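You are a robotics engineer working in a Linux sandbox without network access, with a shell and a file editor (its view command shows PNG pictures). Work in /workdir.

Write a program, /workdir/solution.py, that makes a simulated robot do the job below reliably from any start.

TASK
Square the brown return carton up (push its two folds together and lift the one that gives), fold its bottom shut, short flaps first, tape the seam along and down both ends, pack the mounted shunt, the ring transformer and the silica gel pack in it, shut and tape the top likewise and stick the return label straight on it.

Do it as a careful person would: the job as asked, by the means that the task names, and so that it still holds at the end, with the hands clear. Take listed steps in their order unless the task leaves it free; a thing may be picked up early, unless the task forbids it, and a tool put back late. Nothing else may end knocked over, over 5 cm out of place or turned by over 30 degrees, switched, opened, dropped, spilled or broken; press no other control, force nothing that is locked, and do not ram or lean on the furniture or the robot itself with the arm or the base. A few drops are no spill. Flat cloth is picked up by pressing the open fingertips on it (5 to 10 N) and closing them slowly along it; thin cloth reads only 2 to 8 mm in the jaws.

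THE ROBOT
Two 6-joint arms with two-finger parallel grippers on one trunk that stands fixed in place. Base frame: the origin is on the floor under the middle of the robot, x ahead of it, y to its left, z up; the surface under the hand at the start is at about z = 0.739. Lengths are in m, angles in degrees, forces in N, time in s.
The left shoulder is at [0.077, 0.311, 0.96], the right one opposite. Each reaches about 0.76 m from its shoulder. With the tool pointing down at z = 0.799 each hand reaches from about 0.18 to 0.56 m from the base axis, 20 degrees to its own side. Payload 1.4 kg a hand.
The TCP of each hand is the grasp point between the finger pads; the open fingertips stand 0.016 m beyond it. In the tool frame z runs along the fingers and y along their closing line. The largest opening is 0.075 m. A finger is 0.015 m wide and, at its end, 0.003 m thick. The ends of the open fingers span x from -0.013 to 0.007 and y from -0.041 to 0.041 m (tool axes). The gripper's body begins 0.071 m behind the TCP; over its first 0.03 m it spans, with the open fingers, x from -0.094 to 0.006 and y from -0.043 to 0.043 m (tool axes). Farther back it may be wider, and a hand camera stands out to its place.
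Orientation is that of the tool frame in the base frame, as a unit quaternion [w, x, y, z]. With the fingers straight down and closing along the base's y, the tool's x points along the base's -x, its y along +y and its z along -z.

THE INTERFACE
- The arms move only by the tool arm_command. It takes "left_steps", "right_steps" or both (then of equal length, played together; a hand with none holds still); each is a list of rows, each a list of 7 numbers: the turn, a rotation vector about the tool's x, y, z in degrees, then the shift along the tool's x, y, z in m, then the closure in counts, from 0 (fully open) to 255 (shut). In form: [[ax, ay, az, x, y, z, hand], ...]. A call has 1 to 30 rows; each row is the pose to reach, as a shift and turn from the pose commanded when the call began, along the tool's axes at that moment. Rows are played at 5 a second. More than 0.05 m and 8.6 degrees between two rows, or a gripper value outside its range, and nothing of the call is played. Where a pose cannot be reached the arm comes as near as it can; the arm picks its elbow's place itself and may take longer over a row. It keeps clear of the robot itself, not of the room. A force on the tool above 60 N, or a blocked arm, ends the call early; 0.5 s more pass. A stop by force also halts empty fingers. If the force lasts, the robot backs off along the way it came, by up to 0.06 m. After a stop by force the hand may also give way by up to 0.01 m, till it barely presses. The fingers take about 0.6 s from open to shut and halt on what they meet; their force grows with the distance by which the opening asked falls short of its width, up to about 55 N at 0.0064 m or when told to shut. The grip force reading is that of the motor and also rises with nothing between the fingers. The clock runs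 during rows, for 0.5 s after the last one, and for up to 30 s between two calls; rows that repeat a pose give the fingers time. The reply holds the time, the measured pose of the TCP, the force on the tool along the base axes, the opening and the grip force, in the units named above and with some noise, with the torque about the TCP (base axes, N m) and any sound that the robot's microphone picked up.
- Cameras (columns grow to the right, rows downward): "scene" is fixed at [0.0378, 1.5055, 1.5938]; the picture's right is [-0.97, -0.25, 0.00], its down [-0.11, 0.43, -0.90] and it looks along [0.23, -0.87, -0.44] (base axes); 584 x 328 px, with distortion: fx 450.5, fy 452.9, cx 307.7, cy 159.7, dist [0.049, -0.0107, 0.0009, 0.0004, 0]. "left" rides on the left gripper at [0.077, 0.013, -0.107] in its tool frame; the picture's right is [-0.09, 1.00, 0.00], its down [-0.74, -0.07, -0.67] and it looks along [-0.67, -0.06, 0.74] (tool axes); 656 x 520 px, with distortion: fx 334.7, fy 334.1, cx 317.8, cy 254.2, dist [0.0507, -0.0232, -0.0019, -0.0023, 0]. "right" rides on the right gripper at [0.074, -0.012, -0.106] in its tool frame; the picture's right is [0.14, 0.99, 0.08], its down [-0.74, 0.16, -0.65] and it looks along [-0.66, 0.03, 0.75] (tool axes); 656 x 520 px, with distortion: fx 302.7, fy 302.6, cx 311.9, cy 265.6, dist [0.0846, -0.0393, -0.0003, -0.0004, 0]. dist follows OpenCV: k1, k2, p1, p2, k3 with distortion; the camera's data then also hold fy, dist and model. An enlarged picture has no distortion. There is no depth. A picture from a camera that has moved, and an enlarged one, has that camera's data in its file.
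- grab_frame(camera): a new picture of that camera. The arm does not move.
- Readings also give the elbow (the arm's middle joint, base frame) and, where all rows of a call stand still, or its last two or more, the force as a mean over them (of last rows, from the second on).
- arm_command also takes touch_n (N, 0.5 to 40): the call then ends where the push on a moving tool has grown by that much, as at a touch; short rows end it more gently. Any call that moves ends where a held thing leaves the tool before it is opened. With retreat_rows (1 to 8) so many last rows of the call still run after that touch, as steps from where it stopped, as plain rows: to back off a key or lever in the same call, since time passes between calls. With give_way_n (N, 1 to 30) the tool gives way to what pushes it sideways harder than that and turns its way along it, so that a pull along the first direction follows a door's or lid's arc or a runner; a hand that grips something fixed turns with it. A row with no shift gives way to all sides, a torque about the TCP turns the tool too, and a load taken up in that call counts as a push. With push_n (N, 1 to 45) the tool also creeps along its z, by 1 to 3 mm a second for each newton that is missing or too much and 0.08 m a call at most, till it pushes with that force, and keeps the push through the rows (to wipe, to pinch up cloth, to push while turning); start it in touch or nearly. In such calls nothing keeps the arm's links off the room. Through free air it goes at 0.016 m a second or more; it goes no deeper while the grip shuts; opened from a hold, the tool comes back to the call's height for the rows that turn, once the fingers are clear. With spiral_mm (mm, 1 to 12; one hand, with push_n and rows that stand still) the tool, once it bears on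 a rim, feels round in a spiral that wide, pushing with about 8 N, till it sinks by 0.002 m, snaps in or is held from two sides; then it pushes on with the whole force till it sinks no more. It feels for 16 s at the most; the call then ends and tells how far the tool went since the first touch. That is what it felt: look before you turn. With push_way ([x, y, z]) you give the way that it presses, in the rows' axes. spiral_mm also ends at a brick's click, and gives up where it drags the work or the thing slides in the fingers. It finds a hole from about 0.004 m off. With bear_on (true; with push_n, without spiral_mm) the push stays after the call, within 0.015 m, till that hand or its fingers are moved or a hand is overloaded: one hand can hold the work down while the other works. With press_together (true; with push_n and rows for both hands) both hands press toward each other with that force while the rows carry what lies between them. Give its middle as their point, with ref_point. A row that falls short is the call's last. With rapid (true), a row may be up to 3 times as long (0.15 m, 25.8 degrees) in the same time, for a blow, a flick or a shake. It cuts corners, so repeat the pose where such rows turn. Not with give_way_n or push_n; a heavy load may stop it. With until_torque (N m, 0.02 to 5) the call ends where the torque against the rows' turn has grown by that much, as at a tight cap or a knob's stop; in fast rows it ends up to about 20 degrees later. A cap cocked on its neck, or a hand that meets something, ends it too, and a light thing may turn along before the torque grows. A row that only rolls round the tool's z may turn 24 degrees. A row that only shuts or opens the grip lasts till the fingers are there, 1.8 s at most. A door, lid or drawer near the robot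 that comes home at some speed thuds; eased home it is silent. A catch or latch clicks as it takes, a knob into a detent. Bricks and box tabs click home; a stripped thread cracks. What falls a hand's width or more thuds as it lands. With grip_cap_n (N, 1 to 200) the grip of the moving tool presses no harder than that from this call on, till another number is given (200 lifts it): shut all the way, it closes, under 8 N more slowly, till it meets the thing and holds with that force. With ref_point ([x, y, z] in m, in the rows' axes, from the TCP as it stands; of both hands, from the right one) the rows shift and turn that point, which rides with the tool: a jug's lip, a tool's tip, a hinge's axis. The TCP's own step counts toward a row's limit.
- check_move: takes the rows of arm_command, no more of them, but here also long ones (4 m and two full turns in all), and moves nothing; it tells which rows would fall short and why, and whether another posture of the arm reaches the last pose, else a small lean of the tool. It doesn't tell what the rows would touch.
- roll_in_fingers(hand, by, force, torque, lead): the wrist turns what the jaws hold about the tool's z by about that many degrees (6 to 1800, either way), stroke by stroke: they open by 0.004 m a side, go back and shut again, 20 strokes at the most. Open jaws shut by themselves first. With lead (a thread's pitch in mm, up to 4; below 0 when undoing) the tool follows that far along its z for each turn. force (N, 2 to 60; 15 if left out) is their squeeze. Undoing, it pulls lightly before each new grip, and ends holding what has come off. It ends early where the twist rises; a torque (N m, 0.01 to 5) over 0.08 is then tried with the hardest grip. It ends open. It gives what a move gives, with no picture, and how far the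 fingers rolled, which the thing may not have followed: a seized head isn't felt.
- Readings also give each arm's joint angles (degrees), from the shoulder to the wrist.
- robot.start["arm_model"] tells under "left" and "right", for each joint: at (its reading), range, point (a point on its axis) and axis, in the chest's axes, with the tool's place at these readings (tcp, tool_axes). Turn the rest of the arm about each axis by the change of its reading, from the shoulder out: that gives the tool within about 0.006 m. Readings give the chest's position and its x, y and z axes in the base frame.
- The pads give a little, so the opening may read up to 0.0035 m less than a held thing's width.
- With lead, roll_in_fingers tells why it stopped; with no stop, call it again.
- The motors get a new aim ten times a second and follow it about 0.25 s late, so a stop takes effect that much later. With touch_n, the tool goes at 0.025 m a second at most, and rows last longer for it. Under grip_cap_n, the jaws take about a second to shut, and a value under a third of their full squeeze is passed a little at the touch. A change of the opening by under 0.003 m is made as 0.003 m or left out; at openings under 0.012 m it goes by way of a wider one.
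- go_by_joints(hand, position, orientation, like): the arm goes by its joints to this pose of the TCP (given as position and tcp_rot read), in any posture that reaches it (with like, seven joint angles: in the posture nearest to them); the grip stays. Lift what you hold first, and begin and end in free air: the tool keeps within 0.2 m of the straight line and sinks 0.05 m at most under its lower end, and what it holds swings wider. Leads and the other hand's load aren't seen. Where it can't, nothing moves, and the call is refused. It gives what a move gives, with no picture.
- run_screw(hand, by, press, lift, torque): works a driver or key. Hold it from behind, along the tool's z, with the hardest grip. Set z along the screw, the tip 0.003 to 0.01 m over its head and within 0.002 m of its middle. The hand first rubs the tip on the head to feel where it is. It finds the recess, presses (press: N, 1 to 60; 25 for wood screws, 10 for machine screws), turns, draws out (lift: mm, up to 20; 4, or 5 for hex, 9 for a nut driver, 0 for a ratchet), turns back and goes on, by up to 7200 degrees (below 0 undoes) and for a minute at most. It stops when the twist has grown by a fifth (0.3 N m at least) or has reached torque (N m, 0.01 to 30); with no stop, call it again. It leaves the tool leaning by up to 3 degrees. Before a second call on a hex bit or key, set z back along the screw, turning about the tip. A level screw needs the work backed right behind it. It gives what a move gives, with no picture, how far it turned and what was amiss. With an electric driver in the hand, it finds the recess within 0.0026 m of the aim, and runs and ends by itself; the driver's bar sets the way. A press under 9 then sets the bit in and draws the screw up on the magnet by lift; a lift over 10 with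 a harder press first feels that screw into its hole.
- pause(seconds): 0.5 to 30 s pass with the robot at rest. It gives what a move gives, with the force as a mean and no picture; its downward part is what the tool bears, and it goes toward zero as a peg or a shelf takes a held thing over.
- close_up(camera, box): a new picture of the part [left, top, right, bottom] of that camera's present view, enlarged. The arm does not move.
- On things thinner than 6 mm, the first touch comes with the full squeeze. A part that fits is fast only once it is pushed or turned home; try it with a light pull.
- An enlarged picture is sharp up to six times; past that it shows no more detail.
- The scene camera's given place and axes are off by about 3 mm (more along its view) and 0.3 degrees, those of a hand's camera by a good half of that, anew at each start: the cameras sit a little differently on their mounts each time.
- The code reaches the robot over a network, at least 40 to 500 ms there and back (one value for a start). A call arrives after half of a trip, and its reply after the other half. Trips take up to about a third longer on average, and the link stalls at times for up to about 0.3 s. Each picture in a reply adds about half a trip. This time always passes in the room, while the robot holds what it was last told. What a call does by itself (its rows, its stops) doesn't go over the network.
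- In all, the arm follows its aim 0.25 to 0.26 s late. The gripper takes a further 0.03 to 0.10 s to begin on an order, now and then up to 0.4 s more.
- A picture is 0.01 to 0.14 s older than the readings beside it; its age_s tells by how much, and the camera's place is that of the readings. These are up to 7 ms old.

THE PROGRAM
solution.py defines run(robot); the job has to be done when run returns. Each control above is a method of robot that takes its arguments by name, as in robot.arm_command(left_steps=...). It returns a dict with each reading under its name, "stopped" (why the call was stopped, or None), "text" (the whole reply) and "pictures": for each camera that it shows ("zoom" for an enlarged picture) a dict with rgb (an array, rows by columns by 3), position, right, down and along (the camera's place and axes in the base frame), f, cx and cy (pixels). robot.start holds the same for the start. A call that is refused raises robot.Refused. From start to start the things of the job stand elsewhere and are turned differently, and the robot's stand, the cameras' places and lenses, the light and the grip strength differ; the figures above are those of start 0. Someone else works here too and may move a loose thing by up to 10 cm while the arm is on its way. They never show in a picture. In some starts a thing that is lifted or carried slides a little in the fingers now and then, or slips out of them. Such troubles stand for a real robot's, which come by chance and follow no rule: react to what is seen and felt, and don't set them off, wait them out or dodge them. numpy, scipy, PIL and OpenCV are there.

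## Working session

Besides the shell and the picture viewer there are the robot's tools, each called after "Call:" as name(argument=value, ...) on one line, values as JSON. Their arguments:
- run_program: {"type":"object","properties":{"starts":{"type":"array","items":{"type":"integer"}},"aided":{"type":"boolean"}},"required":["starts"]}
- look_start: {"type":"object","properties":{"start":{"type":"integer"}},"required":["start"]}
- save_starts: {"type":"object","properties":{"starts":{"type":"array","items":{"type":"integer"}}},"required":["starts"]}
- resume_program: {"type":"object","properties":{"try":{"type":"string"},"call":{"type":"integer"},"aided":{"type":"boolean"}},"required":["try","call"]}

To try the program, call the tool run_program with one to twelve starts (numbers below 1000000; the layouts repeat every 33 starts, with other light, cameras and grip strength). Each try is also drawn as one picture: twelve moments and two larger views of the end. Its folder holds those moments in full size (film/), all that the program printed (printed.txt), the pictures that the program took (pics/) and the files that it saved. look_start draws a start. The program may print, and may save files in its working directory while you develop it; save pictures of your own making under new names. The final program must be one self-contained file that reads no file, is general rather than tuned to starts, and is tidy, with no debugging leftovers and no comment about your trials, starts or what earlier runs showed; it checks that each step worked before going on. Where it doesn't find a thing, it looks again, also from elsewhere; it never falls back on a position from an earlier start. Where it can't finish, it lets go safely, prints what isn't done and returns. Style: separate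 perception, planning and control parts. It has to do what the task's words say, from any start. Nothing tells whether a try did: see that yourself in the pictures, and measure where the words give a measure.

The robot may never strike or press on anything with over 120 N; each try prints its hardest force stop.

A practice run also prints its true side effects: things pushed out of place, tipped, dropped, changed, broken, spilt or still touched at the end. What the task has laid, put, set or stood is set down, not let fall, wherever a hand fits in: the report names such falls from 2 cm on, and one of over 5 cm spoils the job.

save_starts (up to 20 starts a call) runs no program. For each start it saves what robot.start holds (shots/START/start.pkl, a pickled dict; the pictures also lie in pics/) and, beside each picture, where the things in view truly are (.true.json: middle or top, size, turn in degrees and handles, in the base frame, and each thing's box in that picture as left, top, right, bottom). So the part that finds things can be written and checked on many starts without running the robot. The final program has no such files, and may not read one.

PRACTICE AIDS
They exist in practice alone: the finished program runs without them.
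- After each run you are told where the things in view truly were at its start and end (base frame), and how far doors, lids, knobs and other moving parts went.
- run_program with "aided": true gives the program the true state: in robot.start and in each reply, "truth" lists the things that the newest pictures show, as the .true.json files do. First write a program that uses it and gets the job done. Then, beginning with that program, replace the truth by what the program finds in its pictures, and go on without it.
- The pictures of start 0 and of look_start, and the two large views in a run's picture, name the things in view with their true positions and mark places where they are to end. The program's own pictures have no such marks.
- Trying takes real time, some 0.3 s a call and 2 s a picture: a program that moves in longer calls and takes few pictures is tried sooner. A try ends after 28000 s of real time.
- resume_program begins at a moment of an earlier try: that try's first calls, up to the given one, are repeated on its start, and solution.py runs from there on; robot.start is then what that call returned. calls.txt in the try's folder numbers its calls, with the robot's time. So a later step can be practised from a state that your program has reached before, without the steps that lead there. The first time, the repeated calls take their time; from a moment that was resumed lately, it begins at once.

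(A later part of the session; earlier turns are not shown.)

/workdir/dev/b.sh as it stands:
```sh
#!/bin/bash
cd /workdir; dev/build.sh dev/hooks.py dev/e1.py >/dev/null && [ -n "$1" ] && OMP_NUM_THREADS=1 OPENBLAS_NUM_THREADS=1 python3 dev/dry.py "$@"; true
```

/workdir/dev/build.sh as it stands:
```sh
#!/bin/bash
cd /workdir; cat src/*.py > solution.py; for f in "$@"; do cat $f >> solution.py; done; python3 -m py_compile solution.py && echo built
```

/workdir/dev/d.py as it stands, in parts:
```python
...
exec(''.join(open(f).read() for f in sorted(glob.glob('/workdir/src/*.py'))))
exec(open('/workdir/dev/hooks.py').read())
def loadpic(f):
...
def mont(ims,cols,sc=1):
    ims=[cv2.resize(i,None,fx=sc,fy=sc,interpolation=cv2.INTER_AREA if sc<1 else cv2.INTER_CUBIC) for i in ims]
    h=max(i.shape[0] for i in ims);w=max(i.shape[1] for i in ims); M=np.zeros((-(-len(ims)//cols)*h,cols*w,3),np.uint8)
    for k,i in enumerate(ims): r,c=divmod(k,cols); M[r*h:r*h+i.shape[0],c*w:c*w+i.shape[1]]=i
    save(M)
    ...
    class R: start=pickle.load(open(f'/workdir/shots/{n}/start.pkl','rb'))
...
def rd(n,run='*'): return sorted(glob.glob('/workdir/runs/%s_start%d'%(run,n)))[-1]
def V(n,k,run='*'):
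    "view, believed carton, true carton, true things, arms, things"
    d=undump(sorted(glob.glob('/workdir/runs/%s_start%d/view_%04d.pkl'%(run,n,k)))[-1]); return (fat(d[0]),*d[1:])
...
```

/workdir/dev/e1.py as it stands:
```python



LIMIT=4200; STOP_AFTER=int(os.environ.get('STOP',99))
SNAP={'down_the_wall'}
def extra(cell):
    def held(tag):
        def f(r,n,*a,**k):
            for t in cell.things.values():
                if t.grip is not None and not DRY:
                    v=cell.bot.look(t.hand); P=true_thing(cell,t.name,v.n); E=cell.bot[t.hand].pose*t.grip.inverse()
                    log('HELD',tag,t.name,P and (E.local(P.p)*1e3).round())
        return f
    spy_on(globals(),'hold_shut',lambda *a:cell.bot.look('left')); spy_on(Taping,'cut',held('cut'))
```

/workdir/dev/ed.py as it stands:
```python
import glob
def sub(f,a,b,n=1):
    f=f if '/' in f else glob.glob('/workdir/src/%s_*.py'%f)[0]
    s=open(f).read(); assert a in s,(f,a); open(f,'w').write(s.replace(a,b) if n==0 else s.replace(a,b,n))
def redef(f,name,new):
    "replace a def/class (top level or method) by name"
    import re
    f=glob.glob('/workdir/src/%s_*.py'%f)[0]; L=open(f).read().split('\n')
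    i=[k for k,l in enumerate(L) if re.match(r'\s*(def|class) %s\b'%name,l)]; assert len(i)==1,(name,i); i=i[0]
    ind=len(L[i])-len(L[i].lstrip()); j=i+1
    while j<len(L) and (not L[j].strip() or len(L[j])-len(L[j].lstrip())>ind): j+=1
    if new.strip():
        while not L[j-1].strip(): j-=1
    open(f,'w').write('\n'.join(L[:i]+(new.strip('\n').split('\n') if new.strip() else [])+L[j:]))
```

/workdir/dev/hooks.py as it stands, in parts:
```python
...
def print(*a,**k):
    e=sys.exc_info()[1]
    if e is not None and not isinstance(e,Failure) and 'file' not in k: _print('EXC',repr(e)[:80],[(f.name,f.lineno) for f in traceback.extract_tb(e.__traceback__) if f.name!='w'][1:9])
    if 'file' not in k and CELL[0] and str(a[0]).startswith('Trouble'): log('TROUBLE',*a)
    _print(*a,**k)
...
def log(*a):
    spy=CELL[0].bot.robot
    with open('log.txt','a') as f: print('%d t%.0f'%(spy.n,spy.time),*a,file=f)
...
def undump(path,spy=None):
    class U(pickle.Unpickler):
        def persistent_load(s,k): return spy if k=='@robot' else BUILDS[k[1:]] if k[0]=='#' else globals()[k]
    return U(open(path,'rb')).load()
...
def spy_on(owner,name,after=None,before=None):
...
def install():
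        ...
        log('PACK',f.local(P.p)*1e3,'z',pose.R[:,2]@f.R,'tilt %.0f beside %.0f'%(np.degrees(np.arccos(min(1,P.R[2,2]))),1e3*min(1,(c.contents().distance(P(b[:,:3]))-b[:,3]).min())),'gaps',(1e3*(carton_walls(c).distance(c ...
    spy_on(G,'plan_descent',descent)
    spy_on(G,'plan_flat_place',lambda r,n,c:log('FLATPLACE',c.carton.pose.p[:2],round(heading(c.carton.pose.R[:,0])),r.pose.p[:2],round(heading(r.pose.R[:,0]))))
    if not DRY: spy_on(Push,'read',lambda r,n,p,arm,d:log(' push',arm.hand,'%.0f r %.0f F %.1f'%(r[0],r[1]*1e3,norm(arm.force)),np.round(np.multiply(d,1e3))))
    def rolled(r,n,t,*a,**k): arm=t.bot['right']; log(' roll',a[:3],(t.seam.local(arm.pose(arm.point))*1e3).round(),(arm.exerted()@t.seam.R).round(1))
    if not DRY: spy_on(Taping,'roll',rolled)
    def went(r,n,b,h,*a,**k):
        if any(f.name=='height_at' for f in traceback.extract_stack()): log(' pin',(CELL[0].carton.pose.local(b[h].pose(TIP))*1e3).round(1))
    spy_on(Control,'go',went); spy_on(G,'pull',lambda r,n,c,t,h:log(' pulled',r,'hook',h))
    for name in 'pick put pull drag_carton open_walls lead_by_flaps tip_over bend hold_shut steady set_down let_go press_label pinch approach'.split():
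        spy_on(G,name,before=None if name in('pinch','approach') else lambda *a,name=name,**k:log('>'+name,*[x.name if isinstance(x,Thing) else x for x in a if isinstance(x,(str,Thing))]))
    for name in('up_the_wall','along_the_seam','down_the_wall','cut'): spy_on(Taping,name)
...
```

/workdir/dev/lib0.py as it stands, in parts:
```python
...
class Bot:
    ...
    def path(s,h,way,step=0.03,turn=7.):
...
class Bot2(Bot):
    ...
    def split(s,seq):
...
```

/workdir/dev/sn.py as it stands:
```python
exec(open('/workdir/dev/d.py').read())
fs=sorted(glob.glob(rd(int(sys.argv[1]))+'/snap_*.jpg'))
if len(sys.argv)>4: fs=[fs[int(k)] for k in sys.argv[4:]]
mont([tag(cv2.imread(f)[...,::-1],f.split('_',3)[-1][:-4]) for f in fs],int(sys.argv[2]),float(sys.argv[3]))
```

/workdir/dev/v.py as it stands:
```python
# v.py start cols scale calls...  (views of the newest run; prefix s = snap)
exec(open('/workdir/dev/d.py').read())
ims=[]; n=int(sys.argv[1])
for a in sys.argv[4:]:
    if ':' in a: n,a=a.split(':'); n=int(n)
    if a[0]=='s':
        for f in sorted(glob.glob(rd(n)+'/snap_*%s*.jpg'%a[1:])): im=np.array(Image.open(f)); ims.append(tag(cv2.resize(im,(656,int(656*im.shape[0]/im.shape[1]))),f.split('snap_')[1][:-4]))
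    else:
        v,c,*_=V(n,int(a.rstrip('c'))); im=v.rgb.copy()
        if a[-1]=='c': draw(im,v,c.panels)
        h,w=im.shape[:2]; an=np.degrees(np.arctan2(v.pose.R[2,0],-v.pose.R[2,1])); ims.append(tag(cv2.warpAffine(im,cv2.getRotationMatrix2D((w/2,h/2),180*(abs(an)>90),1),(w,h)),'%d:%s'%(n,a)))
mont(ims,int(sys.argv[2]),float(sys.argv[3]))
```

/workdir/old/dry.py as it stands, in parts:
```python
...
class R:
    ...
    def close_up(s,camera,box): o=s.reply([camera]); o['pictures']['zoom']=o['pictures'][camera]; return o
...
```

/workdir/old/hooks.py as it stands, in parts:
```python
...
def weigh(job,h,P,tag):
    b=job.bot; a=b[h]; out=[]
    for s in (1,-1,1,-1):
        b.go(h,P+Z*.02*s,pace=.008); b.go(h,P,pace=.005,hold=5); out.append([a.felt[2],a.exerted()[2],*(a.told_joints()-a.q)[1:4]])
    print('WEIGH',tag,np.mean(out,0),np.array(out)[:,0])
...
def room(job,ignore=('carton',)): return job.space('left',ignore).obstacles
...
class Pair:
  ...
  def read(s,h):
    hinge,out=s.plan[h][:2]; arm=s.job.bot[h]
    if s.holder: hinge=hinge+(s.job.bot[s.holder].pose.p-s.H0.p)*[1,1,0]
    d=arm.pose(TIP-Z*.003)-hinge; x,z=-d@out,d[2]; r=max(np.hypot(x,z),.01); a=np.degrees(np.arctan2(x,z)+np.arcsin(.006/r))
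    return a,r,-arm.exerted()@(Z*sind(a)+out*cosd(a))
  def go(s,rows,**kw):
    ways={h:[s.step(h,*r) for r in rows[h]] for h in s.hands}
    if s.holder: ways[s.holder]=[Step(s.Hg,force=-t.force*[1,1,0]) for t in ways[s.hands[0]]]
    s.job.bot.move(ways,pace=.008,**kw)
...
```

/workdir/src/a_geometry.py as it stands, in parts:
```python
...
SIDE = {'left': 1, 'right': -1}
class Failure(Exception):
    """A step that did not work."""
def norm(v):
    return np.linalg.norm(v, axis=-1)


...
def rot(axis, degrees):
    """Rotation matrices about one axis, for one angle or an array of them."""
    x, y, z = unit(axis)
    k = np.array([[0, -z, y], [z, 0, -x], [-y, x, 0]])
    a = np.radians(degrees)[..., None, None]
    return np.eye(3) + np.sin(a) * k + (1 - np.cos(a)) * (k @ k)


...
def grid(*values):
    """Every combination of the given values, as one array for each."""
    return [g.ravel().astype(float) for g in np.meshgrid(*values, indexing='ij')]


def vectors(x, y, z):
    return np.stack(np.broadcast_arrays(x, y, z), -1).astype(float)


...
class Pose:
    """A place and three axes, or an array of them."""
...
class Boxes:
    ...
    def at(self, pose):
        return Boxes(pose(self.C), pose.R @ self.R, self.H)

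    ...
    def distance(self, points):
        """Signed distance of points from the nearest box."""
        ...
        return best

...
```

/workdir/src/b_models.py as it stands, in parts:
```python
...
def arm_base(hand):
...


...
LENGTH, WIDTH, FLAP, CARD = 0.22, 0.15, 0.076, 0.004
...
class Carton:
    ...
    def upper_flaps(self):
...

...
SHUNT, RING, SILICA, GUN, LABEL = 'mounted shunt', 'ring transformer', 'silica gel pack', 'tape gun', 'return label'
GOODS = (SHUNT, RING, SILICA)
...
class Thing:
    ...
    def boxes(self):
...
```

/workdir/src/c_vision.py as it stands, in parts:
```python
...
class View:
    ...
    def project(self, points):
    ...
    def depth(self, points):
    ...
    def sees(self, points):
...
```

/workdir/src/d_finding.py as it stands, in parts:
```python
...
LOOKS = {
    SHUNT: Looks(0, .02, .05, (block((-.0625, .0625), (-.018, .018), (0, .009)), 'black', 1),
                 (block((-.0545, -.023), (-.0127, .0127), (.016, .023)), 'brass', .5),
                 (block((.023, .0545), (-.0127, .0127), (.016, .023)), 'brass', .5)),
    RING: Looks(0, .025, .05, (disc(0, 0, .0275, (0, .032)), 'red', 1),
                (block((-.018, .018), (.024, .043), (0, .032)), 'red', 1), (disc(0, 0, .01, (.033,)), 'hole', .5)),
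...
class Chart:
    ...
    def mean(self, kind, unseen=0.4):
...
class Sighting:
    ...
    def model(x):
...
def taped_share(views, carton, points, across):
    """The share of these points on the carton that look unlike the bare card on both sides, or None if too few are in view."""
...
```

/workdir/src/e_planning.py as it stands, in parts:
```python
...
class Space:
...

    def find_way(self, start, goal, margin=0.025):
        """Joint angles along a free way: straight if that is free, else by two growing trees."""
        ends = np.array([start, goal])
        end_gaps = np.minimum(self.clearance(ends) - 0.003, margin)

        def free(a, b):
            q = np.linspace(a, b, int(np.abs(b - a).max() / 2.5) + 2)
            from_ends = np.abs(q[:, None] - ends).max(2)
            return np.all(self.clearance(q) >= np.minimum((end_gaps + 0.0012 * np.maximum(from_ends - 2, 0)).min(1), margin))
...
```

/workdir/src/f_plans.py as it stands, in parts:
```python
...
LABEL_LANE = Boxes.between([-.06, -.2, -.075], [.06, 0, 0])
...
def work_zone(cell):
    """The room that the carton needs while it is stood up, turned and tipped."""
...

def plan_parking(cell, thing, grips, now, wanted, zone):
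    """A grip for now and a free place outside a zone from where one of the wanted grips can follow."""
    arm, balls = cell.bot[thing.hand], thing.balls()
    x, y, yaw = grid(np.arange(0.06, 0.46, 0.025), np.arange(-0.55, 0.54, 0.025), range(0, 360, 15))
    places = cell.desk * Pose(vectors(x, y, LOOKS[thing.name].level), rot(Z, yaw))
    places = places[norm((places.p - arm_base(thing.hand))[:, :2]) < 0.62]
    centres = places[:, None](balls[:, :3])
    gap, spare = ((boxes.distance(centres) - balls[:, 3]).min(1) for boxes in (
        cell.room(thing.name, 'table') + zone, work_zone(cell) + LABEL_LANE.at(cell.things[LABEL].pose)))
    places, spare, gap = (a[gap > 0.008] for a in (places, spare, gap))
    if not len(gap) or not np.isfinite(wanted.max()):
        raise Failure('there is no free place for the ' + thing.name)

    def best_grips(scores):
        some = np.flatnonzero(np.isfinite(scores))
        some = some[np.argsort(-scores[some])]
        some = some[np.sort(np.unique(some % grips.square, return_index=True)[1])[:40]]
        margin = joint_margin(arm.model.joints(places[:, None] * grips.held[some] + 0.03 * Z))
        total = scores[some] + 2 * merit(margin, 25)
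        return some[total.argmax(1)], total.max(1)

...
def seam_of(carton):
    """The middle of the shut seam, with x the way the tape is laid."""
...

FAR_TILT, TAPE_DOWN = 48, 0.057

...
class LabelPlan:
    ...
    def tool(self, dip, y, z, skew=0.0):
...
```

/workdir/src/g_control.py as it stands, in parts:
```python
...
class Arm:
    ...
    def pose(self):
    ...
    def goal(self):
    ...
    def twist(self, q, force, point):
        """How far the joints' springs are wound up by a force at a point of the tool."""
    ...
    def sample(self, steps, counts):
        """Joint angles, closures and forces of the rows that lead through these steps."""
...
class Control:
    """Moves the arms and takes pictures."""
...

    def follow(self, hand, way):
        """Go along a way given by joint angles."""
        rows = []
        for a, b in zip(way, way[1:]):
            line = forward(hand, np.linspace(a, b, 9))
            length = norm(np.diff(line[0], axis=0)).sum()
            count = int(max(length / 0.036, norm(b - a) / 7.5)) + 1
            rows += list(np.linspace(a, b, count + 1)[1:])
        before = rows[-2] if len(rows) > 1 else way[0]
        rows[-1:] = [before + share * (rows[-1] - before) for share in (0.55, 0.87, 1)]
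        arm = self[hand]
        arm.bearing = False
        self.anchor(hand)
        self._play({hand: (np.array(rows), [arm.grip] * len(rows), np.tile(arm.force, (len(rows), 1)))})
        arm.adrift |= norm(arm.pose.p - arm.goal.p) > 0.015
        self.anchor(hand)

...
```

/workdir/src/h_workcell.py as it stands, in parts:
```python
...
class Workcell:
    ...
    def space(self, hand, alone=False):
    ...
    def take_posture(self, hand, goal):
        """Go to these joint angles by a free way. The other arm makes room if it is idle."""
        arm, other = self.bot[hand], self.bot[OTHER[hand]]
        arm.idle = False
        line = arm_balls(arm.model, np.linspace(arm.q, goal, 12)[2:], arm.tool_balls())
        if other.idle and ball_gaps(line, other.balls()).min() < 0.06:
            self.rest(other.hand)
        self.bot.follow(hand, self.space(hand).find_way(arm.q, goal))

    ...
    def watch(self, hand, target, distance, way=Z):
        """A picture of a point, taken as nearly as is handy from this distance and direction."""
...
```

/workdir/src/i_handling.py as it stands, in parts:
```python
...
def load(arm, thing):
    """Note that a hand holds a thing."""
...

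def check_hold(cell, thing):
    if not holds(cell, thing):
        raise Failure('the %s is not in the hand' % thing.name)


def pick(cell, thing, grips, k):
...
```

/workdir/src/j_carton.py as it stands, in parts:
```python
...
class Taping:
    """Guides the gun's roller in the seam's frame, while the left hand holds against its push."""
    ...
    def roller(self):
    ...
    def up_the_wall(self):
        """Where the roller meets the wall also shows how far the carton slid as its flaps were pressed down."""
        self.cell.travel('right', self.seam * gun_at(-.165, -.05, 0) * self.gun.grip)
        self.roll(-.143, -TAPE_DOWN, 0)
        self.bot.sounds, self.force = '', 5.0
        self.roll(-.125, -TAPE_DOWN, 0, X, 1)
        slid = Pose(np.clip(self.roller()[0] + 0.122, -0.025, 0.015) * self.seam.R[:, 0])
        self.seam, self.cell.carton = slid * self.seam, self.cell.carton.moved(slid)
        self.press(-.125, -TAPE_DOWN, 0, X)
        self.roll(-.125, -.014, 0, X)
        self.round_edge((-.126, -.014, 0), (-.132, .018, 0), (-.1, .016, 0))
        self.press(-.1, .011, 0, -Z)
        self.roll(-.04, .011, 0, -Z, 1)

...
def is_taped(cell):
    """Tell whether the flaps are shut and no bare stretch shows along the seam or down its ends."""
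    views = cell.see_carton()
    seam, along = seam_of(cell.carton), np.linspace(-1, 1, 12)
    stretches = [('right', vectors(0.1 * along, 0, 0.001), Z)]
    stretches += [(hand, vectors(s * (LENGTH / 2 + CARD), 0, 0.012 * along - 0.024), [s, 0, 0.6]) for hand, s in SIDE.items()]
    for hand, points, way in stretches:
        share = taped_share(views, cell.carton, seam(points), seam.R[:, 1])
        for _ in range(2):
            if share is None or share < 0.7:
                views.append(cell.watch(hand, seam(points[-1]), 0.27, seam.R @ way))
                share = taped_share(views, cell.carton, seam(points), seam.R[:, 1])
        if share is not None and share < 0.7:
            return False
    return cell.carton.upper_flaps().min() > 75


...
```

View /workdir/dev/m.png

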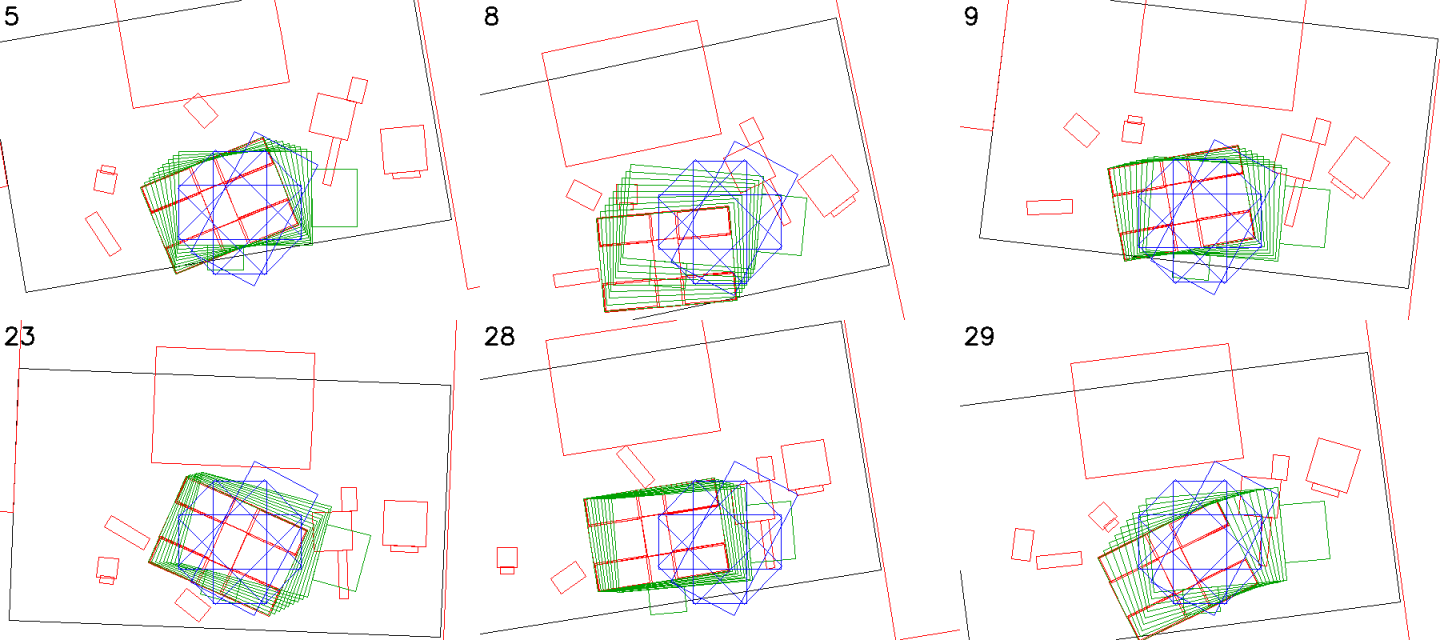

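```bash
cd /workdir && python3 - <<'E'
exec(open('/workdir/dev/ed.py').read())
sub('f','''def plan_parking(cell, thing, grips, now, wanted, zone):
    """A grip for now and a free place outside a zone from where one of the wanted grips can follow."""
    arm, balls = cell.bot[thing.hand], thing.balls()
    x, y, yaw = grid(np.arange(0.06, 0.46, 0.025), np.arange(-0.55, 0.54, 0.025), range(0, 360, 15))
    places = cell.desk * Pose(vectors(x, y, LOOKS[thing.name].level), rot(Z, yaw))
    places = places[norm((places.p - arm_base(thing.hand))[:, :2]) < 0.62]
    centres = places[:, None](balls[:, :3])
    gap, spare = ((boxes.distance(centres) - balls[:, 3]).min(1) for boxes in (
        cell.room(thing.name, 'table') + zone, work_zone(cell) + LABEL_LANE.at(cell.things[LABEL].pose)))
    places, spare, gap = (a[gap > 0.008] for a in (places, spare, gap))
    if not len(gap) or not np.isfinite(wanted.max()):
        raise Failure('there is no free place for the ' + thing.name)
''','''def gaps_round(thing, places, boxes):
    balls = thing.balls()
    return (boxes.distance(places[:, None](balls[:, :3])) - balls[:, 3]).min(1)


def free_places(cell, thing, zone):
    """Places within reach where a thing would lie free and outside a zone, and the gaps round it there."""
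    spots = np.transpose(grid(np.arange(0.06, 0.46, 0.025), np.arange(-0.55, 0.54, 0.025), range(0, 360, 15)))
    for _ in range(3):
        places = cell.desk * Pose(spots * [1, 1, 0] + LOOKS[thing.name].level * Z, rot(Z, spots[:, 2]))
        near = (norm((places.p - arm_base(thing.hand))[:, :2]) < 0.62) & (spots[:, 0] > 0.055) & (np.abs(spots[:, 1]) < 0.555)
        spots, places = spots[near], places[near]
        gap = gaps_round(thing, places, cell.room(thing.name, 'table') + zone)
        if (gap > 0.008).sum() > 300:
            break
        spots = np.vstack(spots[np.argsort(-gap)[:300]] + cell.rng.uniform(-1, 1, (12, 300, 3)) * [0.015, 0.015, 8])
    return places[gap > 0.008], gap[gap > 0.008]


def plan_parking(cell, thing, grips, now, wanted, zone):
    """A grip for now and a free place outside a zone from where one of the wanted grips can follow."""
    arm, (places, gap) = cell.bot[thing.hand], free_places(cell, thing, zone)
    if not len(gap) or not np.isfinite(wanted.max()):
        raise Failure('there is no free place for the ' + thing.name)
    spare = gaps_round(thing, places, work_zone(cell) + LABEL_LANE.at(cell.things[LABEL].pose))
''')
sub('g','''    def follow(self, hand, way):''','''    def weigh(self, hand):
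        """Correct the weight of what a hand has lifted by how far the arm sags."""
        arm = self[hand]
        per_newton = arm.model.tool(arm.q + arm.twist(arm.q, Z, arm.middle)).p[2] - arm.pose.p[2]
        sag = arm.goal.p[2] - arm.pose.p[2]
        if sag > 0.005:
            arm.weight += min(sag / per_newton, 8)
            self.go(hand, arm.goal)

    def follow(self, hand, way):''')
sub('i','''    check_hold(cell, thing)
    return True
''','''    check_hold(cell, thing)
    if thing.name in GOODS:
        bot.weigh(hand)
    return True
''')
sub('h','''self.space(hand).find_way(arm.q, goal))''','''self.space(hand).find_way(arm.q, goal, 0.04 if arm.weight else 0.025))''')
sub('e','def find_way(self, start, goal, margin=0.025):','def find_way(self, start, goal, margin):')
sub('/workdir/dev/hooks.py',"    spy_on(Control,'go',went);","    spy_on(Control,'weigh',lambda r,n,b,h:log('WEIGHT %.1f left %.0f'%(b[h].weight,1e3*(b[h].goal.p[2]-b[h].pose.p[2]))))\n    spy_on(Control,'go',went);")
E
grep -n "find_way" src/*.py dev/*.py
time dev/b.sh 5 8
```

```text
src/e_planning.py:23:    def find_way(self, start, goal, margin):
src/e_planning.py:52:            return self.find_way(start, goal, margin - 0.008)
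src/h_workcell.py:56:        self.bot.follow(hand, self.space(hand).find_way(arm.q, goal, 0.04 if arm.weight else 0.025))
dev/drymore.py:2:    fw=Space.find_way
dev/drymore.py:3:    def find_way(s,a,b,*k):
dev/drymore.py:8:    Space.find_way=find_way
-- 5 DONE
real 29 cpu 29
robot t 1675
-- 8 DONE
real 34 cpu 64
robot t 1601
real	1m3.907s
user	1m1.380s
sys	0m2.503s
```

```bash
cd /workdir && cat > dev/x.py <<'E'
STOP_AFTER=11
_roll=Taping.roll
def roll(s,x,z,tilt,way=np.zeros(3),tries=3):
    z0=getattr(s,'z0',z); s.z0=z
    if abs(way[0])>0 and abs(z-z0)>.02:
        for zz in np.linspace(z0,z,13)[1:]:
            s.bot.sounds=''; _roll(s,x,zz,tilt,way,1); log('STEP',(s.roller()*1e3).round(),s.bot.sounds)
    _roll(s,x,z,tilt,way,tries)
Taping.roll=roll
_is=is_taped
def is_taped(cell):
    r=_is(cell); seam=seam_of(cell.carton)
    for hand,s in SIDE.items():
        p=seam([s*.114,0,-.055]); v=cell.watch(hand,p,.22,seam.R@[s,0,.45]); u,w=v.project(p); k=v.f[0]/v.depth(p)*.1
        o=cell.bot.robot.close_up(camera=hand,box=[int(max(0,u-k)),int(max(0,w-k)),int(min(655,u+k)),int(min(519,w+k))])
        cv2.imwrite('snap_9999_%s.jpg'%hand,o['pictures']['zoom']['rgb'][...,::-1])
    return r
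E
dev/build.sh dev/hooks.py dev/e1.py dev/x.py; cut -d' ' -f1-3 runs/076_start157/ckpts.txt | tr '\n' ';'
```

```text
built
1 63 176.5;2 123 304.4;3 207 504.4;4 293 714.6;5 360 870.6;6 400 969.6;7 425 1032.5;8 449 1090.7;9 471 1146.8;10 544 1290.3;11 631 1469.5;12 702 1632.8;13 757 1796.3;14 789 1873.0;
```

Call:
resume_program(try="076_start157", call=631, aided=true)

```text
start 157: the program ran to its end; ended at 1659 s after 102 calls; force stops 0; side effects: none; picture: runs/077_start157/film.png
truly, at the start (base frame, m): brown return carton middle [0.35, 0.068, 0.733], turned -93.0 degrees; mounted shunt middle [0.51, 0.279, 0.746], turned 92.0 degrees; brown return carton inside top [0.3, 0.07, 0.81], turned -93.0 degrees; ring transformer middle [0.403, 0.275, 0.748], turned -37.0 degrees; silica gel pack middle [0.392, 0.42, 0.746], turned 66.0 degrees; return label middle [0.649, -0.419, 0.807], turned -107.0 degrees; brown return carton back bottom flap middle [0.249, -0.077, 0.742], turned to 0.0 degrees (shut 90.0, open 0.0); brown return carton back wall middle [0.343, -0.082, 0.742], turned to 178.0 degrees (shut 90.0, open 0.0); brown return carton front bottom flap middle [0.256, 0.072, 0.733], turned to 0.0 degrees (shut 90.0, open 0.0); brown return carton back top flap middle [0.437, -0.086, 0.742], turned to 0.0 degrees (shut 90.0, open 0.0); brown return carton left bottom flap middle [0.262, 0.107, 0.74], turned to 0.0 degrees (shut 90.0, open 0.0); brown return carton left wall middle [0.351, 0.103, 0.74], turned to 2.0 degrees (shut 90.0, open 0.0); brown return carton front top flap middle [0.444, 0.064, 0.733], turned to 0.0 degrees (shut 90.0, open 0.0); brown return carton left top flap middle [0.441, 0.099, 0.74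], turned to 0.0 degrees (shut 90.0, open 0.0); red tape gun middle [0.477, -0.253, 0.76], turned 17.0 degrees
truly, at the end (base frame, m): brown return carton middle [0.495, 0.036, 0.789], turned -28.0 degrees; return label middle [0.649, -0.419, 0.807], turned -107.0 degrees; brown return carton left top flap middle [0.398, 0.002, 0.84], turned to 91.1 degrees (shut 90.0, open 0.0); brown return carton left wall middle [0.364, 0.019, 0.789], turned to 87.5 degrees (shut 90.0, open 0.0); brown return carton right top flap middle [0.528, -0.069, 0.837], turned to 95.6 degrees (shut 90.0, open 0.0); brown return carton right wall middle [0.562, -0.085, 0.789], turned to 87.5 degrees (shut 90.0, open 0.0); brown return carton front top flap middle [0.478, 0.003, 0.844], turned to 90.4 degrees (shut 90.0, open 0.0); brown return carton back top flap middle [0.448, -0.069, 0.844], turned to 90.4 degrees (shut 90.0, open 0.0); brown return carton back wall middle [0.43, -0.103, 0.789], turned to 92.5 degrees (shut 90.0, open 0.0); brown return carton right bottom flap middle [0.527, -0.069, 0.737], turned to 89.7 degrees (shut 90.0, open 0.0); brown return carton front bottom flap middle [0.478, 0.003, 0.733], turned to 90.0 degrees (shut 90.0, open 0.0); brown return carton back bottom flap middle [0.448, -0.069, 0.733], turned to 90.0 degrees (shut 90.0, open 0.0); leaflet middle [0.759, 0.048, 0.864], turned -95.0 degrees; label feeder middle [0.673, -0.426, 0.769], turned -107.0 degrees; red tape gun middle [0.357, -0.382, 0.76], turned 120.0 degrees
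truly, parts that move: brown return carton back bottom flap turns from 90 (shut) to 0 (open) degrees: 0 at the start, -4.8 to 90.4 on the way, 90 at the end; brown return carton back wall turns from 90 (shut) to 0 (open) degrees: 178 at the start, 45 to 178 on the way, 92.5 at the end; brown return carton front bottom flap turns from 90 (shut) to 0 (open) degrees: 0 at the start, -2.5 to 90.5 on the way, 90 at the end; brown return carton back top flap turns from 90 (shut) to 0 (open) degrees: 0 at the start, -7.6 to 90.5 on the way, 90.4 at the end; brown return carton left bottom flap turns from 90 (shut) to 0 (open) degrees: 0 at the start, 0 to 161.1 on the way, 89.7 at the end; brown return carton left wall turns from 90 (shut) to 0 (open) degrees: 2 at the start, 2 to 135 on the way, 87.5 at the end; brown return carton front top flap turns from 90 (shut) to 0 (open) degrees: 0 at the start, -6.8 to 90.4 on the way, 90.4 at the end; brown return carton left top flap turns from 90 (shut) to 0 (open) degrees: 0 at the start, -4.4 to 151.2 on the way, 91.1 at the end
RESUME (np.float64(0.04494749726181121), '/workdir/runs/076_start157/11.ckpt')
DONE
real 381 cpu 7
```

```bash
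cd /workdir && grep -E "STEP|heard" runs/077_start157/log.txt | cut -d' ' -f1,3- | tr '\n' ';'; python3 - <<'E'
exec(open('/workdir/dev/d.py').read())
L=pickle.load(open(rd(157)+'/log.pkl','rb'))
print([(k,o['heard']) for k,f,st,kw,o in L if o.get('heard')])
E
python3 dev/sn.py 157 3 0.8
```

```text
652 NOTE heard rip;654 STEP [-121.   -1.  -57.] ;655 NOTE heard snap, rip;655 STEP [-121.    0.  -55.] snap, rip;656 STEP [-121.    0.  -52.] ;657 STEP [-121.    1.  -51.] ;658 STEP [-121.    1.  -45.] ;659 STEP [-121.    1.  -42.] ;660 STEP [-121.    1.  -40.] ;661 NOTE heard rip;661 STEP [-121.    1.  -36.] rip;662 STEP [-121.    1.  -34.] ;663 STEP [-121.    1.  -30.] ;664 STEP [-121.    1.  -27.] ;665 STEP [-121.    1.  -23.] ;667 NOTE heard rip;671 NOTE heard rip;672 NOTE heard rip, rip;676 NOTE heard rip, rip, rip, rip, rip;678 NOTE heard rip;690 NOTE heard rip;691 STEP [119.   5. -18.] ;692 STEP [119.   5. -22.] ;693 STEP [119.   4. -25.] ;694 STEP [119.   4. -27.] ;695 STEP [119.   4. -31.] ;696 STEP [119.   4. -35.] ;697 NOTE heard rip;697 STEP [119.   4. -38.] rip;698 STEP [119.   4. -41.] ;699 STEP [119.   4. -44.] ;700 STEP [119.   4. -49.] ;701 STEP [119.   5. -52.] ;702 NOTE heard snap, rip;702 STEP [119.   4. -56.] snap, rip;705 NOTE heard snap;[(652, 'rip'), (655, 'snap, rip'), (661, 'rip'), (667, 'rip'), (671, 'rip'), (672, 'rip, rip'), (676, 'rip, rip, rip, rip, rip'), (678, 'rip'), (690, 'rip'), (697, 'rip'), (702, 'snap, rip'), (705, 'snap')]
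```

View /workdir/dev/m.png

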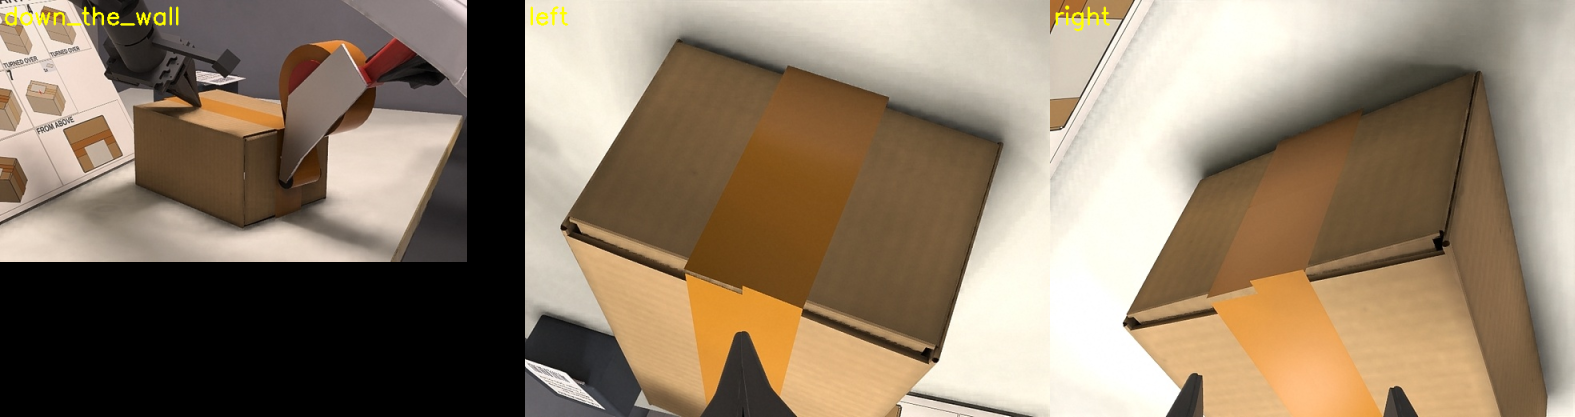

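```bash
cd /workdir && python3 - <<'E'
exec(open('/workdir/dev/d.py').read())
for d in sorted(glob.glob('/workdir/runs/07[16]_start*')):
    n=int(d.split('start')[1]); run=d.split('/')[-1][:3]; out=[]
    for l in open(d+'/log.txt'):
        if '>hold_shut' in l:
            k=int(l.split()[0])
            ks=[j for j in range(k,k+16) if os.path.exists(d+'/view_%04d.pkl'%j)]
            t=undump(d+'/view_%04d.pkl'%ks[-1])[2]
            if t: out.append('op %.0f %s'%(t.opening,t.upper_flaps().round().astype(int)))
    print(run,n,' | '.join(out))
E
sed -n '/^def plan_hold/,/^def gun_at/p' src/f_plans.py
```

```text
071 132 
071 139 op 87 [90 93 90 90] | op 88 [90 95 90 94]
071 142 op 87 [90 94 90 90] | op 88 [90 94 90 91] | op 88 [90 94 90 91] | op 88 [90 94 90 91] | op 88 [90 94 90 91] | op 88 [90 94 90 91] | op 88 [90 90 90 92]
071 144 op 87 [90 94 90 90] | op 88 [90 96 90 91]
071 145 op 87 [90 91 90 94] | op 88 [90 96 90 96]
071 146 op 87 [90 94 90 95] | op 88 [90 93 90 96] | op 88 [90 93 90 96]
071 147 
071 148 op 87 [90 97 90 90] | op 87 [90 97 90 93]
071 149 op 87 [90 97 90 95] | op 88 [90 96 90 92]
071 150 op 87 [90 91 90 95] | op 87 [90 91 90 95] | op 88 [90 92 90 96]
071 151 op 87 [90 92 90 96] | op 88 [90 91 90 93]
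071 152 op 87 [90 94 90 97] | op 88 [90 90 90 95]
076 136 op 87 [90 93 90 90] | op 88 [90 97 90 93]
076 138 op 87 [90 92 90 94] | op 88 [90 96 90 90]
076 147 op 87 [ 91  95  90 100] | op 88 [90 90 90 91]
076 154 op 88 [90 91 90 91] | op 88 [90 90 90 90]
076 155 op 87 [90 92 90 95] | op 88 [90 95 90 93]
076 157 op 87 [90 92 90 95] | op 88 [90 96 90 91]
076 159 op 87 [90 91 90 95] | op 87 [90 95 90 95]
076 161 op 87 [90 91 90 94] | op 88 [90 91 90 96]
076 162 op 88 [90 93 90 96] | op 88 [91 93 90 96] | op 88 [90 91 90 93]
076 163 op 87 [90 91 90 97] | op 87 [90 96 90 96]
076 164 op 87 [90 92 90 90] | op 88 [90 91 90 93]
076 90 op 88 [90 98 90 98] | op 88 [90 98 90 94]
def plan_hold(cell, opening, force):
    """The left fingers come down astride the seam and hold both long flaps."""
    seam = seam_of(cell.carton)
    lean, spin = grid((26, 32, 38), (0, 180))
    ways = Pose.row([seam * tips([0.04, 0, z], rot(Y, lean) @ DOWN @ rot(Z, spin)) for z in (0.078, 0.033, 0.002)])
    options = Options(cell.bot['left'], ways, cell.room('carton'), cost=np.abs(lean - 32) / 30, opening=opening,
                      forces=np.outer([0, .5, 1], -force * Z))
    return best_of([(options,)], 'hold the flaps down')[0].ways[0]


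def gun_at(x, z, tilt):
```

```bash
cd /workdir && cat dev/troll.py; python3 dev/troll.py 162:343:379 | head -24; python3 dev/troll.py 162:437:460 | head -12;  grep -E "HELD" runs/076_start*/log.txt | sed 's/.*start//; s/.log.txt//; s/t[0-9]* HELD cut tape gun//' | tr '\n' ' '; python3 dev/v.py 162 3 0.7 388 $(grep HELD runs/076_start162/log.txt | sed -n 2p | cut -d' ' -f1) 405
```

```text
exec(open('/workdir/dev/d.py').read())
import re
for a in sys.argv[1:]:
    n,lo,hi=map(int,a.split(':')); L={l[0]:l for l in pickle.load(open(rd(n)+'/log.pkl','rb'))}; last=lo
    print('--',a)
    for l in open(rd(n)+'/log.txt'):
        k=int(l.split()[0])
        if lo<=k<=hi and (' roll' in l or 'HELD' in l):
            print(re.sub(r'\s+',' ',l).replace('[ ','['),[L[j][4].get('heard') for j in range(last+1,k+1) if j in L and L[j][4].get('heard')]); last=k
-- 162:343:379
343 t795 roll (-0.143, -0.057, 0) [-143. -0. -53.] [0.1 0.3 1.1]  []
344 t796 roll (-0.125, -0.057, 0) [-123. 2. -56.] [4.8 -1.5 -0.9]  []
345 t798 roll (-0.125, -0.057, 0) [-122. 2. -55.] [4.5 -1.5 -0. ]  []
346 t798 roll (-0.125, -0.057, 0) [-121. 2. -55.] [5.9 -1.4 0.1]  []
347 t800 roll (-0.125, -0.057, 0) [-119. 2. -56.] [7.1 -2.2 1.4]  []
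350 t804 roll (-0.125, -0.014, 0) [-117. -2. -10.] [8.2 -2.5 -1.5]  []
351 t806 roll (-0.126, -0.014, 0) [-129. -4. -8.] [0.1 0.4 0.6]  []
352 t808 roll (-0.132, 0.018, 0) [-129. 2. 18.] [0. -0.6 -0.8]  []
353 t810 roll (-0.1, 0.016, 0) [-101. -2. 17.] [-0.1 0.1 -0.6]  []
354 t812 roll (-0.1, 0.011, 0) [-102. -3. 15.] [-0.1 0.7 -5.6]  []
355 t813 roll (-0.1, 0.011, 0) [-103. -2. 14.] [0. 1.4 -8.3]  []
356 t814 roll (-0.1, 0.011, 0) [-103. -2. 13.] [0. 1.6 -9.4]  []
357 t817 roll (-0.04, 0.011, 0) [-61. -3. 13.] [0.9 -0.3 -9.3]  []
363 t837 roll (0.06, 0.011, 20) [60. 2. 13.] [1. 0.3 -8. ]  []
364 t839 roll (0.096, 0.011, 20) [95. 3. 13.] [0.1 -1.3 -10. ]  []
371 t852 roll (0.096, 0.012, 20) [95. -2. 16.] [1.5 4. 3.3]  []
372 t857 roll (0.11, 0.022, 48) [112. 0. 21.] [-0.4 -0.4 0. ]  []
373 t859 roll (0.136, 0.018, 48) [136. 3. 12.] [1.3 1.4 2.2]  []
374 t861 roll (0.132, -0.016, 48) [135. -0. -16.] [-4.5 -5.8 -4. ]  []
375 t862 roll (0.125, -0.016, 48) [123. 1. -14.] [-5.1 -0.2 -0.5]  []
376 t863 roll (0.125, -0.016, 48) [123. 1. -14.] [-6.2 -0.2 -1.1]  []
377 t864 roll (0.125, -0.016, 48) [122. 1. -14.] [-7.2 0.4 -0.6]  []
379 t868 roll (0.125, -0.057, 48) [121. -1. -54.] [-5.5 3.3 1.8]  []
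-- 162:437:460
437 t996 roll (-0.143, -0.057, 0) [-141. 1. -60.] [0.1 0.7 2.3]  []
438 t998 roll (-0.125, -0.057, 0) [-123. 0. -57.] [4.8 -0.7 -0.7]  []
439 t999 roll (-0.125, -0.057, 0) [-122. -0. -57.] [4.8 0.6 -0.5]  []
440 t1000 roll (-0.125, -0.057, 0) [-120. 1. -57.] [6.1 -0.9 -0.4]  []
441 t1001 roll (-0.125, -0.057, 0) [-119. 1. -57.] [7.1 -1.1 0.8]  []
443 t1005 roll (-0.125, -0.014, 0) [-116. 3. -14.] [8.7 -1.5 -0.3]  ['rip', 'rip']
444 t1007 roll (-0.126, -0.014, 0) [-124. 1. -8.] [0.3 -0.3 0.8]  []
445 t1008 roll (-0.132, 0.018, 0) [-129. 1. 17.] [-0. 0.2 0.5]  []
446 t1011 roll (-0.1, 0.016, 0) [-100. -2. 16.] [-0.1 0.2 -0.4]  []
447 t1012 roll (-0.1, 0.011, 0) [-102. -2. 14.] [0.1 0.4 -5.1]  ['rip']
448 t1015 roll (-0.04, 0.011, 0) [-53. -3. 14.] [0.6 -0.1 -6.4]  ['rip']
136:350  [ 3. -2.  5.] 136:802  [ 4. -1.  5.] 138:381  [ 6. -2.  5.] 138:764  [ 5. -2.  5.] 147:390  [ 1. -2.  1.] 147:755  [ 4. -2.  3.] 154:384  [ 1. -4.  3.] 154:737  [ 1. -3.  4.] 155:734  [ 3. -3.  6.] 155:1160  [ 3. -3.  1.] 157:345  [ 1. -5.  5.] 157:683  [ 1. -4.  6.] 159:424  [ 3. -2.  5.] 159:804  [ 1. -2.  5.] 161:502  [ 2. -4.  3.] 161:849  [ 2. -4.  2.] 162:388  [ 4. -3. -6.] 162:474  [ 3. -3.  5.] 162:834  [ 2. -3.  5.] 163:378  [ 3. -2.  4.] 163:750  [ 1. -2.  5.] 164:401  [ 6. -2.  3.] 164:784  [ 0. -1.  3.] 90:409  [ 4. -4.  4.] 90:751  [ 4. -3.  4.] 
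```

View /workdir/dev/m.png

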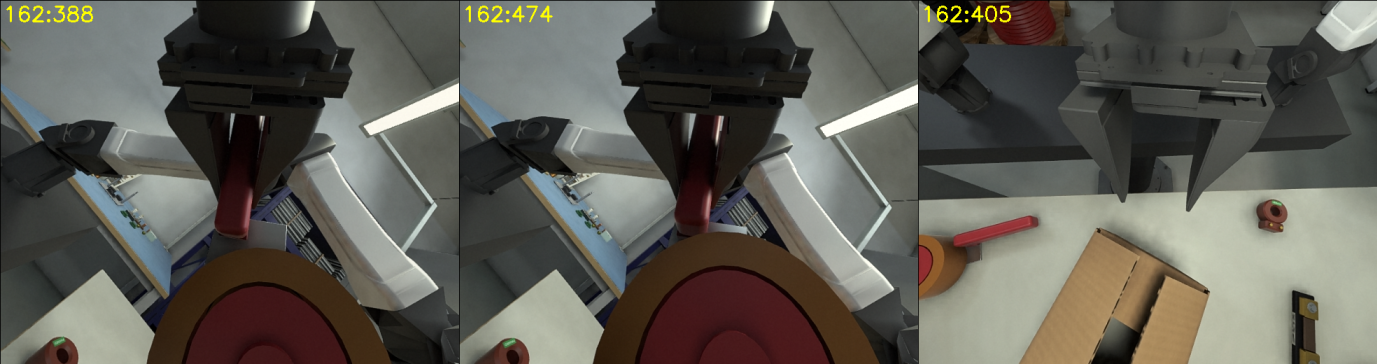

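```bash
cd /workdir && python3 - <<'E'
exec(open('/workdir/dev/ed.py').read())
sub('f','FAR_TILT, TAPE_DOWN = 48, 0.057','FAR_TILT, TAPE_DOWN = 48, 0.048')
sub('j','''        self.roll(-.125, -.014, 0, X)
''','''        self.roll(-.125, -.014, 0, X)
        if 'rip' not in self.bot.sounds:
            raise Failure('no tape comes off the roll')
''')
E
cat > /tmp/t6.py <<'E'
exec(open('/workdir/dev/d.py').read())
for d in sorted(glob.glob('/workdir/runs/07[16]_start*')):
    n=int(d.split('start')[1]); run=d.split('/')[-1][:3]; out=[]
    ks=[int(l.split()[0]) for l in open(d+'/log.txt') if 'TAPED' in l]
    for k in [k for k,j in zip(ks,ks[1:]+[9999]) if j-k>20]:
        k0=min(j for j in ks if k-j<20); js=[j for j in range(k0-3,k+1) if os.path.exists(d+'/view_%04d.pkl'%j)]
        views=[V(n,j,run)[0] for j in js]; nxt=[j for j in range(k0+1,k+60) if os.path.exists(d+'/view_%04d.pkl'%j)]
        c=V(n,nxt[0],run)[1]
        if nxt[0]>k:
            cks=[l.split() for l in open(d+'/ckpts.txt') if 0<int(l.split()[1])-k<3]
            if cks: c=undump(d+'/%s.ckpt'%cks[0][0])[0].carton
        seam,along=seam_of(c),np.linspace(-1,1,12); r=[]
        for s in (1,-1):
            r+=[taped_share(views,c,seam(vectors(s*(LENGTH/2+CARD),0,a*along-b)),seam.R[:,1]) for a,b in((.012,.024),(.018,.032))]
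        out.append(' '.join('--' if x is None else '%.1f'%x for x in r))
    print(run,n,' | '.join(out))
E
python3 /tmp/t6.py; sed -n '/^def taped_share/,/^# ====/p' src/d_finding.py
```

```text
071 132 
071 139 1.0 1.0 1.0 1.0 | 1.0 1.0 1.0 1.0
071 142 1.0 1.0 1.0 1.0 | 1.0 1.0 1.0 1.0 | 1.0 1.0 1.0 1.0
071 144 1.0 1.0 1.0 1.0 | 1.0 1.0 1.0 1.0
071 145 1.0 1.0 1.0 1.0 | 1.0 1.0 1.0 1.0
071 146 1.0 1.0 1.0 1.0 | 1.0 1.0 1.0 1.0
071 147 
071 148 1.0 1.0 1.0 1.0 | 1.0 1.0 1.0 1.0
071 149 1.0 1.0 -- -- | 1.0 1.0 1.0 1.0
071 150 1.0 1.0 1.0 1.0 | 1.0 1.0 1.0 1.0 | 1.0 1.0 1.0 1.0
071 151 1.0 1.0 1.0 0.8 | 1.0 1.0 1.0 1.0
071 152 1.0 1.0 1.0 1.0 | 1.0 1.0 1.0 1.0
076 136 1.0 1.0 1.0 1.0 | 1.0 1.0 1.0 --
076 138 1.0 1.0 1.0 1.0 | 1.0 1.0 1.0 1.0
076 147 1.0 1.0 1.0 1.0 | 1.0 1.0 1.0 1.0
076 154 1.0 1.0 1.0 1.0 | 1.0 1.0 1.0 1.0
076 155 1.0 1.0 1.0 1.0 | 1.0 1.0 1.0 1.0
076 157 1.0 1.0 1.0 1.0 | 1.0 1.0 1.0 1.0
076 159 1.0 1.0 1.0 1.0 | 1.0 1.0 1.0 1.0
076 161 1.0 1.0 1.0 1.0 | 1.0 1.0 1.0 1.0
076 162 0.2 0.2 -- -- | 1.0 1.0 1.0 1.0 | 1.0 1.0 1.0 1.0
076 163 1.0 1.0 1.0 1.0 | 1.0 1.0 1.0 1.0
076 164 1.0 1.0 1.0 1.0 | 1.0 1.0 1.0 1.0
076 90 1.0 1.0 1.0 1.0 | 1.0 1.0 -- --
def taped_share(views, carton, points, across):
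    """The share of these points on the carton that look unlike the bare card on both sides, or None if too few are in view."""
    taped, seen = np.zeros(len(points), bool), np.zeros(len(points), bool)
    for view in views:
        lanes = points[:, None] + np.outer([0.01, -0.048, 0.048], across)
        length, _, _, face = carton.panels.cast(view.pose.p, lanes[:, 0] - view.pose.p)
        clear = view.sees(lanes).all(1) & (length > 0.97) & ((face * unit(view.pose.p - points)).sum(1) > 0.25)
        colour = view.sample(view.colour, view.project(lanes))
        taped, seen = taped | clear & (norm(colour[:, 0] - colour[:, 1:].mean(1)) > 0.07), seen | clear
    return taped.sum() / seen.sum() if seen.mean() > 0.6 else None
```

```bash
cd /workdir && python3 - <<'E'
exec(open('/workdir/dev/ed.py').read())
sub('j','0.012 * along - 0.024','0.018 * along - 0.032')
exec(open('/workdir/dev/d.py').read())
ims=[]
for d in sorted(glob.glob('/workdir/runs/07[16]_start*')):
    n=int(d.split('start')[1]); run=d.split('/')[-1][:3]
    if not os.path.exists(d+'/13.ckpt'): continue
    k=[int(l.split()[1]) for l in open(d+'/ckpts.txt') if l.startswith('13 ')][0]
    c=undump(d+'/13.ckpt')[0].carton; S=seam_of(c)
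    u,y=np.meshgrid(np.linspace(-.125,.125,250),np.linspace(.09,-.09,180)); P=S(vectors(u,y,0*u))
    vs=[V(n,j,run)[0] for j in range(k-6,k) if os.path.exists(d+'/view_%04d.pkl'%j)]
    v=max(vs,key=lambda v:v.sees(P).mean())
    im=np.ascontiguousarray(v.sample(v.rgb,v.project(P)).astype(np.uint8)); cv2.putText(im,str(n),(2,175),0,.6,(255,255,0),2); ims.append(im)
# leaflet
cell=undump(rd(136,'076')+'/7.ckpt')[0]
im=np.array(Image.open(sorted(glob.glob('/workdir/runs/076_start163/snap_*'))[-1])); h,w=im.shape[:2]; ims.append(cv2.resize(im[int(.15*h):int(.45*h),int(.62*w):int(.92*w)],(250,180),interpolation=cv2.INTER_CUBIC))
mont(ims,6)
E
```

```text
(no output)
```

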